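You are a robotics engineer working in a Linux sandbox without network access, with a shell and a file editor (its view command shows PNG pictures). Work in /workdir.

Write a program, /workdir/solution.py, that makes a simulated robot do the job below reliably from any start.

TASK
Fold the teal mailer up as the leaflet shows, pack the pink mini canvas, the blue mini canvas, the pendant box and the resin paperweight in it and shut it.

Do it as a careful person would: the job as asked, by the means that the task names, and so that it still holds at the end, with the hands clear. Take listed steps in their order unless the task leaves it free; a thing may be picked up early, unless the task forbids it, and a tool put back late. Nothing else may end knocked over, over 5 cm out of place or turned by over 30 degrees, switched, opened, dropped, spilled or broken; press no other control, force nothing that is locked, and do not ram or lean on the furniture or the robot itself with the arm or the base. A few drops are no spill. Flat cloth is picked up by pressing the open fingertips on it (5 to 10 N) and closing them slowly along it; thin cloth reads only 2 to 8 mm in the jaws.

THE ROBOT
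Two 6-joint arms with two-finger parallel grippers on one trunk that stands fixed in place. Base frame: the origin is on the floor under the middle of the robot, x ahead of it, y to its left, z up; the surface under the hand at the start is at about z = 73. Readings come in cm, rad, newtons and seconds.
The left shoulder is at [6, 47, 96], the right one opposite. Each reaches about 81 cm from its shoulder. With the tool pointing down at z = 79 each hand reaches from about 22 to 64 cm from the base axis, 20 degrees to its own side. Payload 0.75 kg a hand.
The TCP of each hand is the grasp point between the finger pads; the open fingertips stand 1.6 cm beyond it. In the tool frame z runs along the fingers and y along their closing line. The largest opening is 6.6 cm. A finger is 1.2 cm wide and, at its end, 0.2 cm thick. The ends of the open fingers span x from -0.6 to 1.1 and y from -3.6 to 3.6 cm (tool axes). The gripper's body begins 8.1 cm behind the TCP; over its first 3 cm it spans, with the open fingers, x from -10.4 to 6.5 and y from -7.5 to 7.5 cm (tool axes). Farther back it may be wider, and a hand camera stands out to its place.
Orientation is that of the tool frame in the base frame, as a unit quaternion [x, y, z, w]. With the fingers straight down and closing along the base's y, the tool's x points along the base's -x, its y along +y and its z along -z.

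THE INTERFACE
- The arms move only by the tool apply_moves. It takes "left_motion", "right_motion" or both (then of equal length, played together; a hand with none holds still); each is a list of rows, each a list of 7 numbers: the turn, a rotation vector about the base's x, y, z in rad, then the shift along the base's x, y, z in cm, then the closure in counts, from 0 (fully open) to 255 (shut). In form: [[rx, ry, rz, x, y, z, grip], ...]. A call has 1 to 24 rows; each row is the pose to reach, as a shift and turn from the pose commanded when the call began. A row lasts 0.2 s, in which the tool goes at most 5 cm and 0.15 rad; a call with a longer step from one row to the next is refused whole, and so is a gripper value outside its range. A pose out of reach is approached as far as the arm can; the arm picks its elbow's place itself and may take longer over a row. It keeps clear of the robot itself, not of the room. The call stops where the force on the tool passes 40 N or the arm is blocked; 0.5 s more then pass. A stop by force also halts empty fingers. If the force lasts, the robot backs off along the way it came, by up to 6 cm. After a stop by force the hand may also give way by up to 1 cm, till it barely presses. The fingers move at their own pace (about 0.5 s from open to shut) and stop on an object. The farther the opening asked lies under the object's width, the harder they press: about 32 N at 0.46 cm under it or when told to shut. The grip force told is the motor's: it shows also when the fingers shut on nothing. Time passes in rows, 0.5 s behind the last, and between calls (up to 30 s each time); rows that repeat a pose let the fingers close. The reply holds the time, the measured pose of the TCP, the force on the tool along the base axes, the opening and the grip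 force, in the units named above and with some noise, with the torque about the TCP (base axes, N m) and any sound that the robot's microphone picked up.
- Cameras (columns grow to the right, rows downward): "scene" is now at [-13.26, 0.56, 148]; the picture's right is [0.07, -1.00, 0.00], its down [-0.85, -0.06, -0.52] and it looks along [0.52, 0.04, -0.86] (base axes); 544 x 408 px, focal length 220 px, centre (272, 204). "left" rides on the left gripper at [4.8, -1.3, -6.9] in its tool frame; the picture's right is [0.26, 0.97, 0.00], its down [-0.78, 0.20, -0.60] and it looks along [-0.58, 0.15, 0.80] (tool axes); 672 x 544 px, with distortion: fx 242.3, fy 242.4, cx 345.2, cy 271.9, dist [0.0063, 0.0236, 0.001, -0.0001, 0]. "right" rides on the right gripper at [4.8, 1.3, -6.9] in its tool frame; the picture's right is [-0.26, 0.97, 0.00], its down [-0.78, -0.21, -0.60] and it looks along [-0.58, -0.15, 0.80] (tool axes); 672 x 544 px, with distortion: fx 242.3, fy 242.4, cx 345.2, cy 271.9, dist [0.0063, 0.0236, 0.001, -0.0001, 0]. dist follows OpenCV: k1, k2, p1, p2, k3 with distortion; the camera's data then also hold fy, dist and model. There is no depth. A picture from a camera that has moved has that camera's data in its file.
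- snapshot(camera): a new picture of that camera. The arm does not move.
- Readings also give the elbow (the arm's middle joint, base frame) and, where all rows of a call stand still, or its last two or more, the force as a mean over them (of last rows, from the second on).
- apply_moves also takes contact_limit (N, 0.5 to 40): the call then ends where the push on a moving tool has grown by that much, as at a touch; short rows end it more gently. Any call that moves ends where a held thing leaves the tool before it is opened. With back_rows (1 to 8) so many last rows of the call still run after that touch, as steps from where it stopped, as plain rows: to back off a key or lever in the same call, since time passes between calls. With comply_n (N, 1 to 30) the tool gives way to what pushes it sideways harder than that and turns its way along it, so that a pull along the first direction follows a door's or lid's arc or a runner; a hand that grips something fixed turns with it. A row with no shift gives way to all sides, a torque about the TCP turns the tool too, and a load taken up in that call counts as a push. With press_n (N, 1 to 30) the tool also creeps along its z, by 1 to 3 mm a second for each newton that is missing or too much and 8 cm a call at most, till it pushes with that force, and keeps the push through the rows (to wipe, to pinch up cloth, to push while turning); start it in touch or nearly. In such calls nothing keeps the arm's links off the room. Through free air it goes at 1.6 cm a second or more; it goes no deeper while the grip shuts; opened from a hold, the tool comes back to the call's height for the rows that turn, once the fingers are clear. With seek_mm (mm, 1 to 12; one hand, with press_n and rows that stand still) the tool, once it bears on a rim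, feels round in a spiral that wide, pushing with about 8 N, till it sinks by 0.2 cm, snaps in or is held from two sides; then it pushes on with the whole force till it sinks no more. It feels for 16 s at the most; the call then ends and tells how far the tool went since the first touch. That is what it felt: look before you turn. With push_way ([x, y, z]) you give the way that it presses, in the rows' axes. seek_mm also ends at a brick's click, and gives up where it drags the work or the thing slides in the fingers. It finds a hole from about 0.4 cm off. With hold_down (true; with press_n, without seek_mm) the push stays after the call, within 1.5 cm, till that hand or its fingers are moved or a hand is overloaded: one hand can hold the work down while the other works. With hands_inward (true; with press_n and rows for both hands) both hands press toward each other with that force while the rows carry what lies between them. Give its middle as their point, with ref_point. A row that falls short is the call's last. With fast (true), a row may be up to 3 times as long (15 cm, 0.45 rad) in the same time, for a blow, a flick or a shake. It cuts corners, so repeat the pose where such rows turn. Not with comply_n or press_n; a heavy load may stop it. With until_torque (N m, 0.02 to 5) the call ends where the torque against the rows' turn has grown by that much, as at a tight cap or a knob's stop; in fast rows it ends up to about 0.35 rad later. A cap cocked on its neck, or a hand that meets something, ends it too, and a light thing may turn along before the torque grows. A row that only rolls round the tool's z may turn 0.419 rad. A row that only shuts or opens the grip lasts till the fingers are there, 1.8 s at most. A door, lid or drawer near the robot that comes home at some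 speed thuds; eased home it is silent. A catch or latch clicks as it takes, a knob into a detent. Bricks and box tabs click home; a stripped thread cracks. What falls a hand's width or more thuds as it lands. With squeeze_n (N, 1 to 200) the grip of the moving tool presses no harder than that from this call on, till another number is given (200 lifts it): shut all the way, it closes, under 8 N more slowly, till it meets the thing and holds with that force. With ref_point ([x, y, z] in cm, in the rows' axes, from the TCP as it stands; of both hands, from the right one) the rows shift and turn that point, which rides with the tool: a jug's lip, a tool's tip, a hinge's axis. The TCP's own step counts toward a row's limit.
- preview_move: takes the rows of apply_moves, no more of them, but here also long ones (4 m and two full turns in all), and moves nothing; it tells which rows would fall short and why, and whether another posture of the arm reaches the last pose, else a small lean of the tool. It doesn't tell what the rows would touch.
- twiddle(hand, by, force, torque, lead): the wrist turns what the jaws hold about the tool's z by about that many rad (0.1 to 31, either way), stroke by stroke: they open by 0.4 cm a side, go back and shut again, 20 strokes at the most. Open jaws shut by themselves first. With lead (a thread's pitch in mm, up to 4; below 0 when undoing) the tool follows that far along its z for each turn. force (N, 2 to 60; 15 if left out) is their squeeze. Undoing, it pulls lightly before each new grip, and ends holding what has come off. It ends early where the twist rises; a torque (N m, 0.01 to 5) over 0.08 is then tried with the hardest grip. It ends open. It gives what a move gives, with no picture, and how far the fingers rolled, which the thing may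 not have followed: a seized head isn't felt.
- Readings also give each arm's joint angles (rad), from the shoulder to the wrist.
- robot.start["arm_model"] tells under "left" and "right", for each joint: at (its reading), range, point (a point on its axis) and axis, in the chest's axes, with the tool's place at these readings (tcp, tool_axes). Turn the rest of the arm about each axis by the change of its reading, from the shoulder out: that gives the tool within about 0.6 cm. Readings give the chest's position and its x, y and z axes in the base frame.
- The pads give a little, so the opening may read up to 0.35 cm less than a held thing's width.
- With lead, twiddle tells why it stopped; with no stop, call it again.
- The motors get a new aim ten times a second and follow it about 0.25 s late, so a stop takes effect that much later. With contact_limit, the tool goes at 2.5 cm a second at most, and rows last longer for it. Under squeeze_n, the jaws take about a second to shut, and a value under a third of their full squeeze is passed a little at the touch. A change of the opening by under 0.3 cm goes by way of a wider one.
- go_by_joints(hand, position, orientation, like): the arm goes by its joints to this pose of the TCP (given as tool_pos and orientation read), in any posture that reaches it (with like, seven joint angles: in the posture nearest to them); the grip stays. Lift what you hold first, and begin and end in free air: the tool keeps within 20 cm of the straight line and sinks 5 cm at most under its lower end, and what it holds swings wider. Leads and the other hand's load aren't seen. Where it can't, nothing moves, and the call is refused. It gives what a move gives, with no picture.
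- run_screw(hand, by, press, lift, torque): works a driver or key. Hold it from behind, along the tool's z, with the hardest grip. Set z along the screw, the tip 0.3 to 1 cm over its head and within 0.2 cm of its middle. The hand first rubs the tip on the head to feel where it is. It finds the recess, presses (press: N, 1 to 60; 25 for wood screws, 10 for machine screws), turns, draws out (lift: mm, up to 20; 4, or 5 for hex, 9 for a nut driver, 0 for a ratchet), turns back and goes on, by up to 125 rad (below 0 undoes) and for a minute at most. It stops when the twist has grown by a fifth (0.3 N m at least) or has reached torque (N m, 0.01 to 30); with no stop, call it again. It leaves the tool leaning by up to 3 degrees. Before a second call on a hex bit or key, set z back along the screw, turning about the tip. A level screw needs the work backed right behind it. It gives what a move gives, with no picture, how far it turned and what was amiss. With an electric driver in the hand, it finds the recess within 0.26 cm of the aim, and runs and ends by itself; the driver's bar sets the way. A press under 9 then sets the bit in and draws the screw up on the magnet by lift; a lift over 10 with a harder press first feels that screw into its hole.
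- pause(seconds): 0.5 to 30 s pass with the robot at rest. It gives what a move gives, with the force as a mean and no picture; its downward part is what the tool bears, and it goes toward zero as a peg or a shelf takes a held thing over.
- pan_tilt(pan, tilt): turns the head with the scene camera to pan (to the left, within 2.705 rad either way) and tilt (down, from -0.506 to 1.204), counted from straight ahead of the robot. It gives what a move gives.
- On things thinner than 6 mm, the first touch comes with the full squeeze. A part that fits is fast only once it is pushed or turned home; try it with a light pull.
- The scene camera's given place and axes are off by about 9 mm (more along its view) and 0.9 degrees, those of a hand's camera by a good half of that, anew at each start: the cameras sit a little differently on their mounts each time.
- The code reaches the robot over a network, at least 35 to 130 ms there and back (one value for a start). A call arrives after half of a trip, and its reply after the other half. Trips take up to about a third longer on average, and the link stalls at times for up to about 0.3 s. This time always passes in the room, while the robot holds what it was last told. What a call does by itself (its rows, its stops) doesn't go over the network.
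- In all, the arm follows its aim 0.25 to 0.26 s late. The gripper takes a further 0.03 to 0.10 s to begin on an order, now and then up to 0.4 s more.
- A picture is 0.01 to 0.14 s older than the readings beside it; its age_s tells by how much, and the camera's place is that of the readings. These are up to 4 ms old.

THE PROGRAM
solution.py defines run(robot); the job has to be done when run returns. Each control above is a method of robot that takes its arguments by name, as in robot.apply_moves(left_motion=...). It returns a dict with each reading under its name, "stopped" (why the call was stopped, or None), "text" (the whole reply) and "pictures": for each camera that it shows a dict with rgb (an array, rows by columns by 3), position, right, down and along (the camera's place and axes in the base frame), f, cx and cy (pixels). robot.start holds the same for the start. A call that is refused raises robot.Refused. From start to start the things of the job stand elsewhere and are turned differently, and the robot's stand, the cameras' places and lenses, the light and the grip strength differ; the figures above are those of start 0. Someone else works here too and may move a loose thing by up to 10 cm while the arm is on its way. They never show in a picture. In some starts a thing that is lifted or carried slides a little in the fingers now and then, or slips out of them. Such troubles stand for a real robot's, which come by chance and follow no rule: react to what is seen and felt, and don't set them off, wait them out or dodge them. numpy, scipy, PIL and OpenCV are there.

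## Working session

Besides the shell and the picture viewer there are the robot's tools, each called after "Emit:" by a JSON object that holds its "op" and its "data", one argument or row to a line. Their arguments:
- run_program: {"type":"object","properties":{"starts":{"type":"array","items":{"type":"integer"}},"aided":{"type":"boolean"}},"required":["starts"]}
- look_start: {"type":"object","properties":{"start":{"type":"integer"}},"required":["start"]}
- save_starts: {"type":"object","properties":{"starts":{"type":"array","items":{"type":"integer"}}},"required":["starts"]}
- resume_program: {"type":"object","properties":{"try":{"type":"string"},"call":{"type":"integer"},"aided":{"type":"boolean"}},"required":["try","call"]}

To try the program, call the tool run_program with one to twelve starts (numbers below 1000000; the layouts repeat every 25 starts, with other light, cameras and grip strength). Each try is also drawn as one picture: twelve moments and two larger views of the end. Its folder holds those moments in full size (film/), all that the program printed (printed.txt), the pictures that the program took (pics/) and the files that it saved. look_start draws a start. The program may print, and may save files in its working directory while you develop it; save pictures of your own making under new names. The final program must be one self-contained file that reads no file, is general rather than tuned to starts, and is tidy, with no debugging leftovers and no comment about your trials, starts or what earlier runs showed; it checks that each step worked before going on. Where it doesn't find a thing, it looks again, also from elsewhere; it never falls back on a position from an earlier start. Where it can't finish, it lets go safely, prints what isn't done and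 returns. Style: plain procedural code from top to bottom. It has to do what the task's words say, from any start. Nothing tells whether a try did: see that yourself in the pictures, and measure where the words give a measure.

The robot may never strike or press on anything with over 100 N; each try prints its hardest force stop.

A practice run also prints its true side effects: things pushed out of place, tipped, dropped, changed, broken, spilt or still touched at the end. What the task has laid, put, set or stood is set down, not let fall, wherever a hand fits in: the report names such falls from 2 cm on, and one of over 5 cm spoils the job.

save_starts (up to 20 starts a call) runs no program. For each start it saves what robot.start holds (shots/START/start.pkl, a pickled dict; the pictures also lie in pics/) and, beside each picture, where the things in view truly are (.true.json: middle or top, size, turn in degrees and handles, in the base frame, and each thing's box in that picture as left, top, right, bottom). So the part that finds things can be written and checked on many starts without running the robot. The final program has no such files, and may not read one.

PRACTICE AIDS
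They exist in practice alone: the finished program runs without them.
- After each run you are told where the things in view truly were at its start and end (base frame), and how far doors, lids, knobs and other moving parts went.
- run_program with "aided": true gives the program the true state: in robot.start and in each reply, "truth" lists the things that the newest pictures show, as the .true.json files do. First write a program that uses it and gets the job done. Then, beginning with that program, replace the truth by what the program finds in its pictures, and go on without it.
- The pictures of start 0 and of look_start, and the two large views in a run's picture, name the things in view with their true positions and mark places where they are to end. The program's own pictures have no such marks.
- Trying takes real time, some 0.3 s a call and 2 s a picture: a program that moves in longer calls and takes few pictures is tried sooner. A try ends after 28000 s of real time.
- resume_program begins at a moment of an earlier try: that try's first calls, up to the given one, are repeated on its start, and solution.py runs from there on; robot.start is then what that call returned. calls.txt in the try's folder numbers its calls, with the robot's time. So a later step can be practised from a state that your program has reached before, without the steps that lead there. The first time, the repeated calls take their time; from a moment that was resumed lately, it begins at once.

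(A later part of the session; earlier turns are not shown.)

View /tmp/all.png

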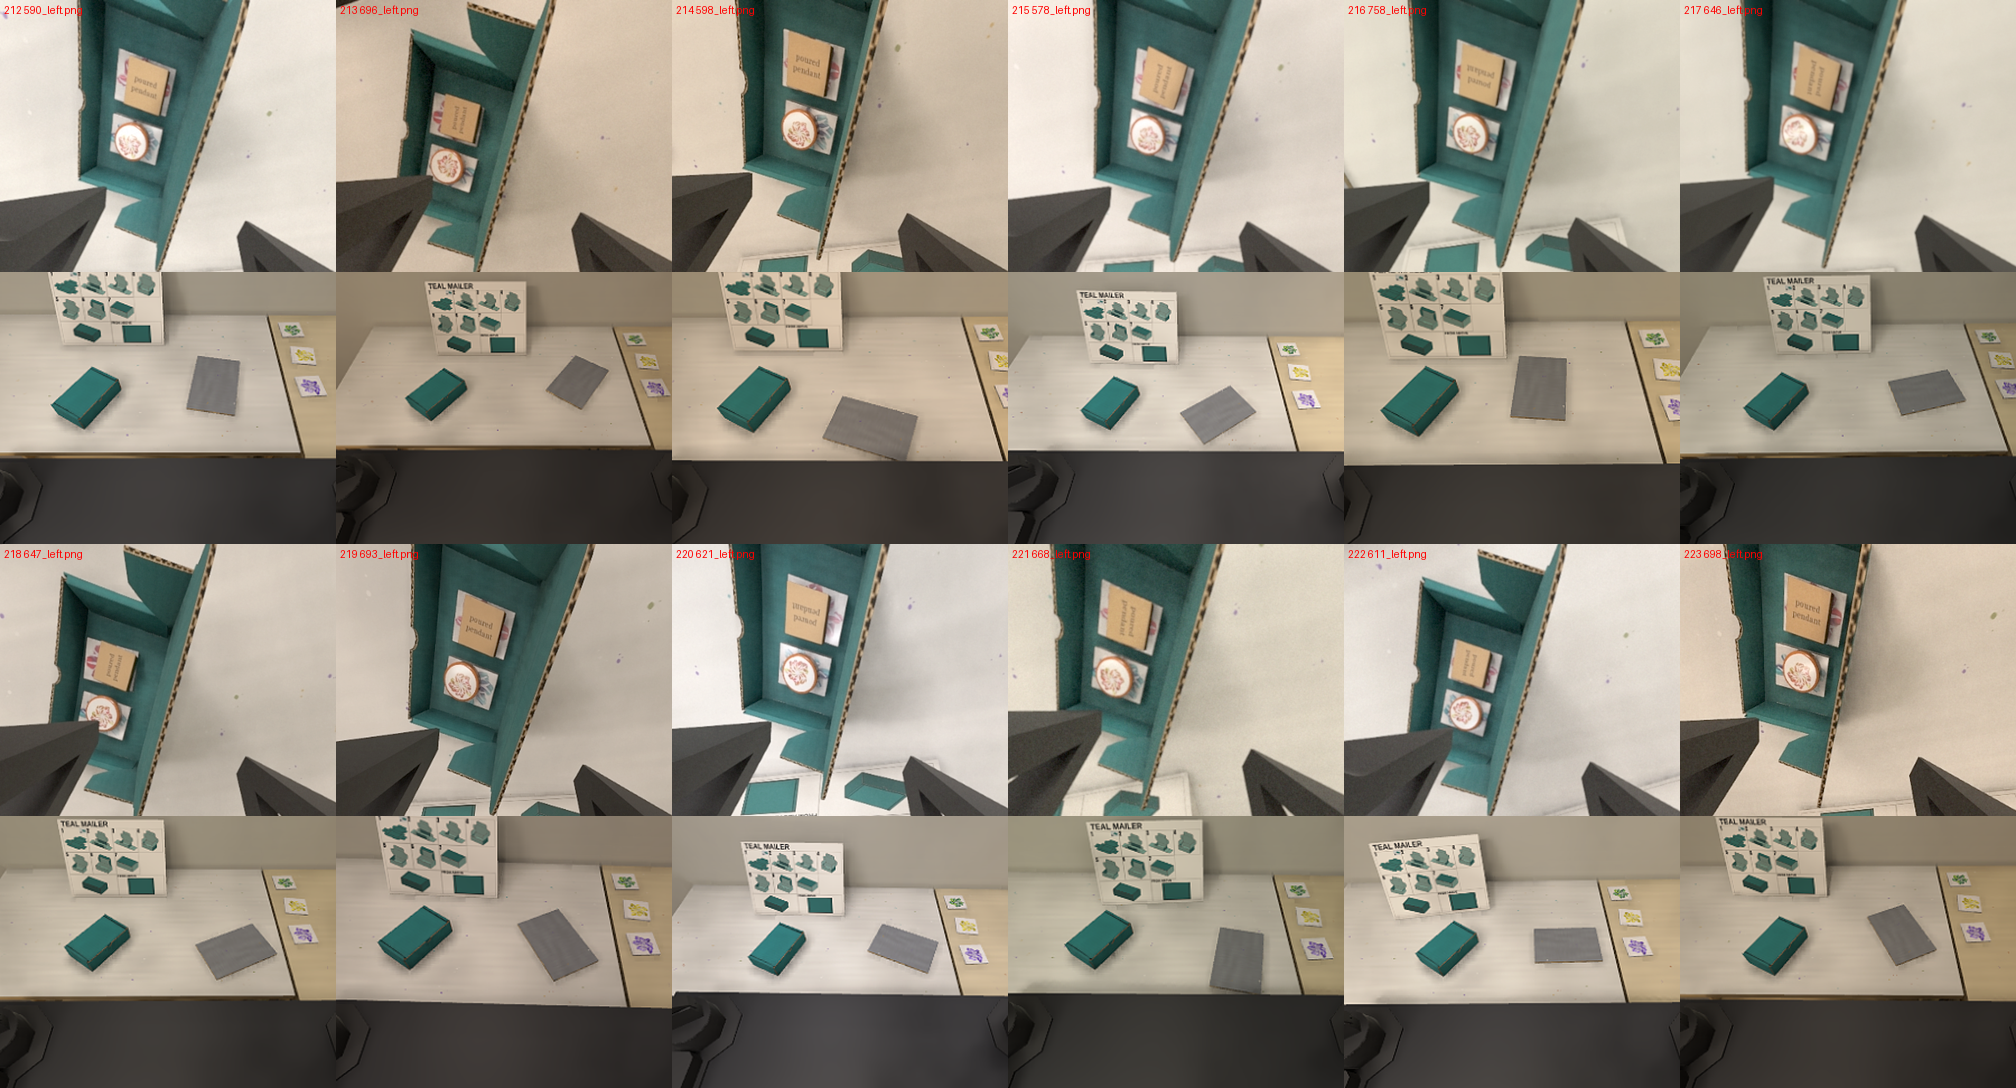

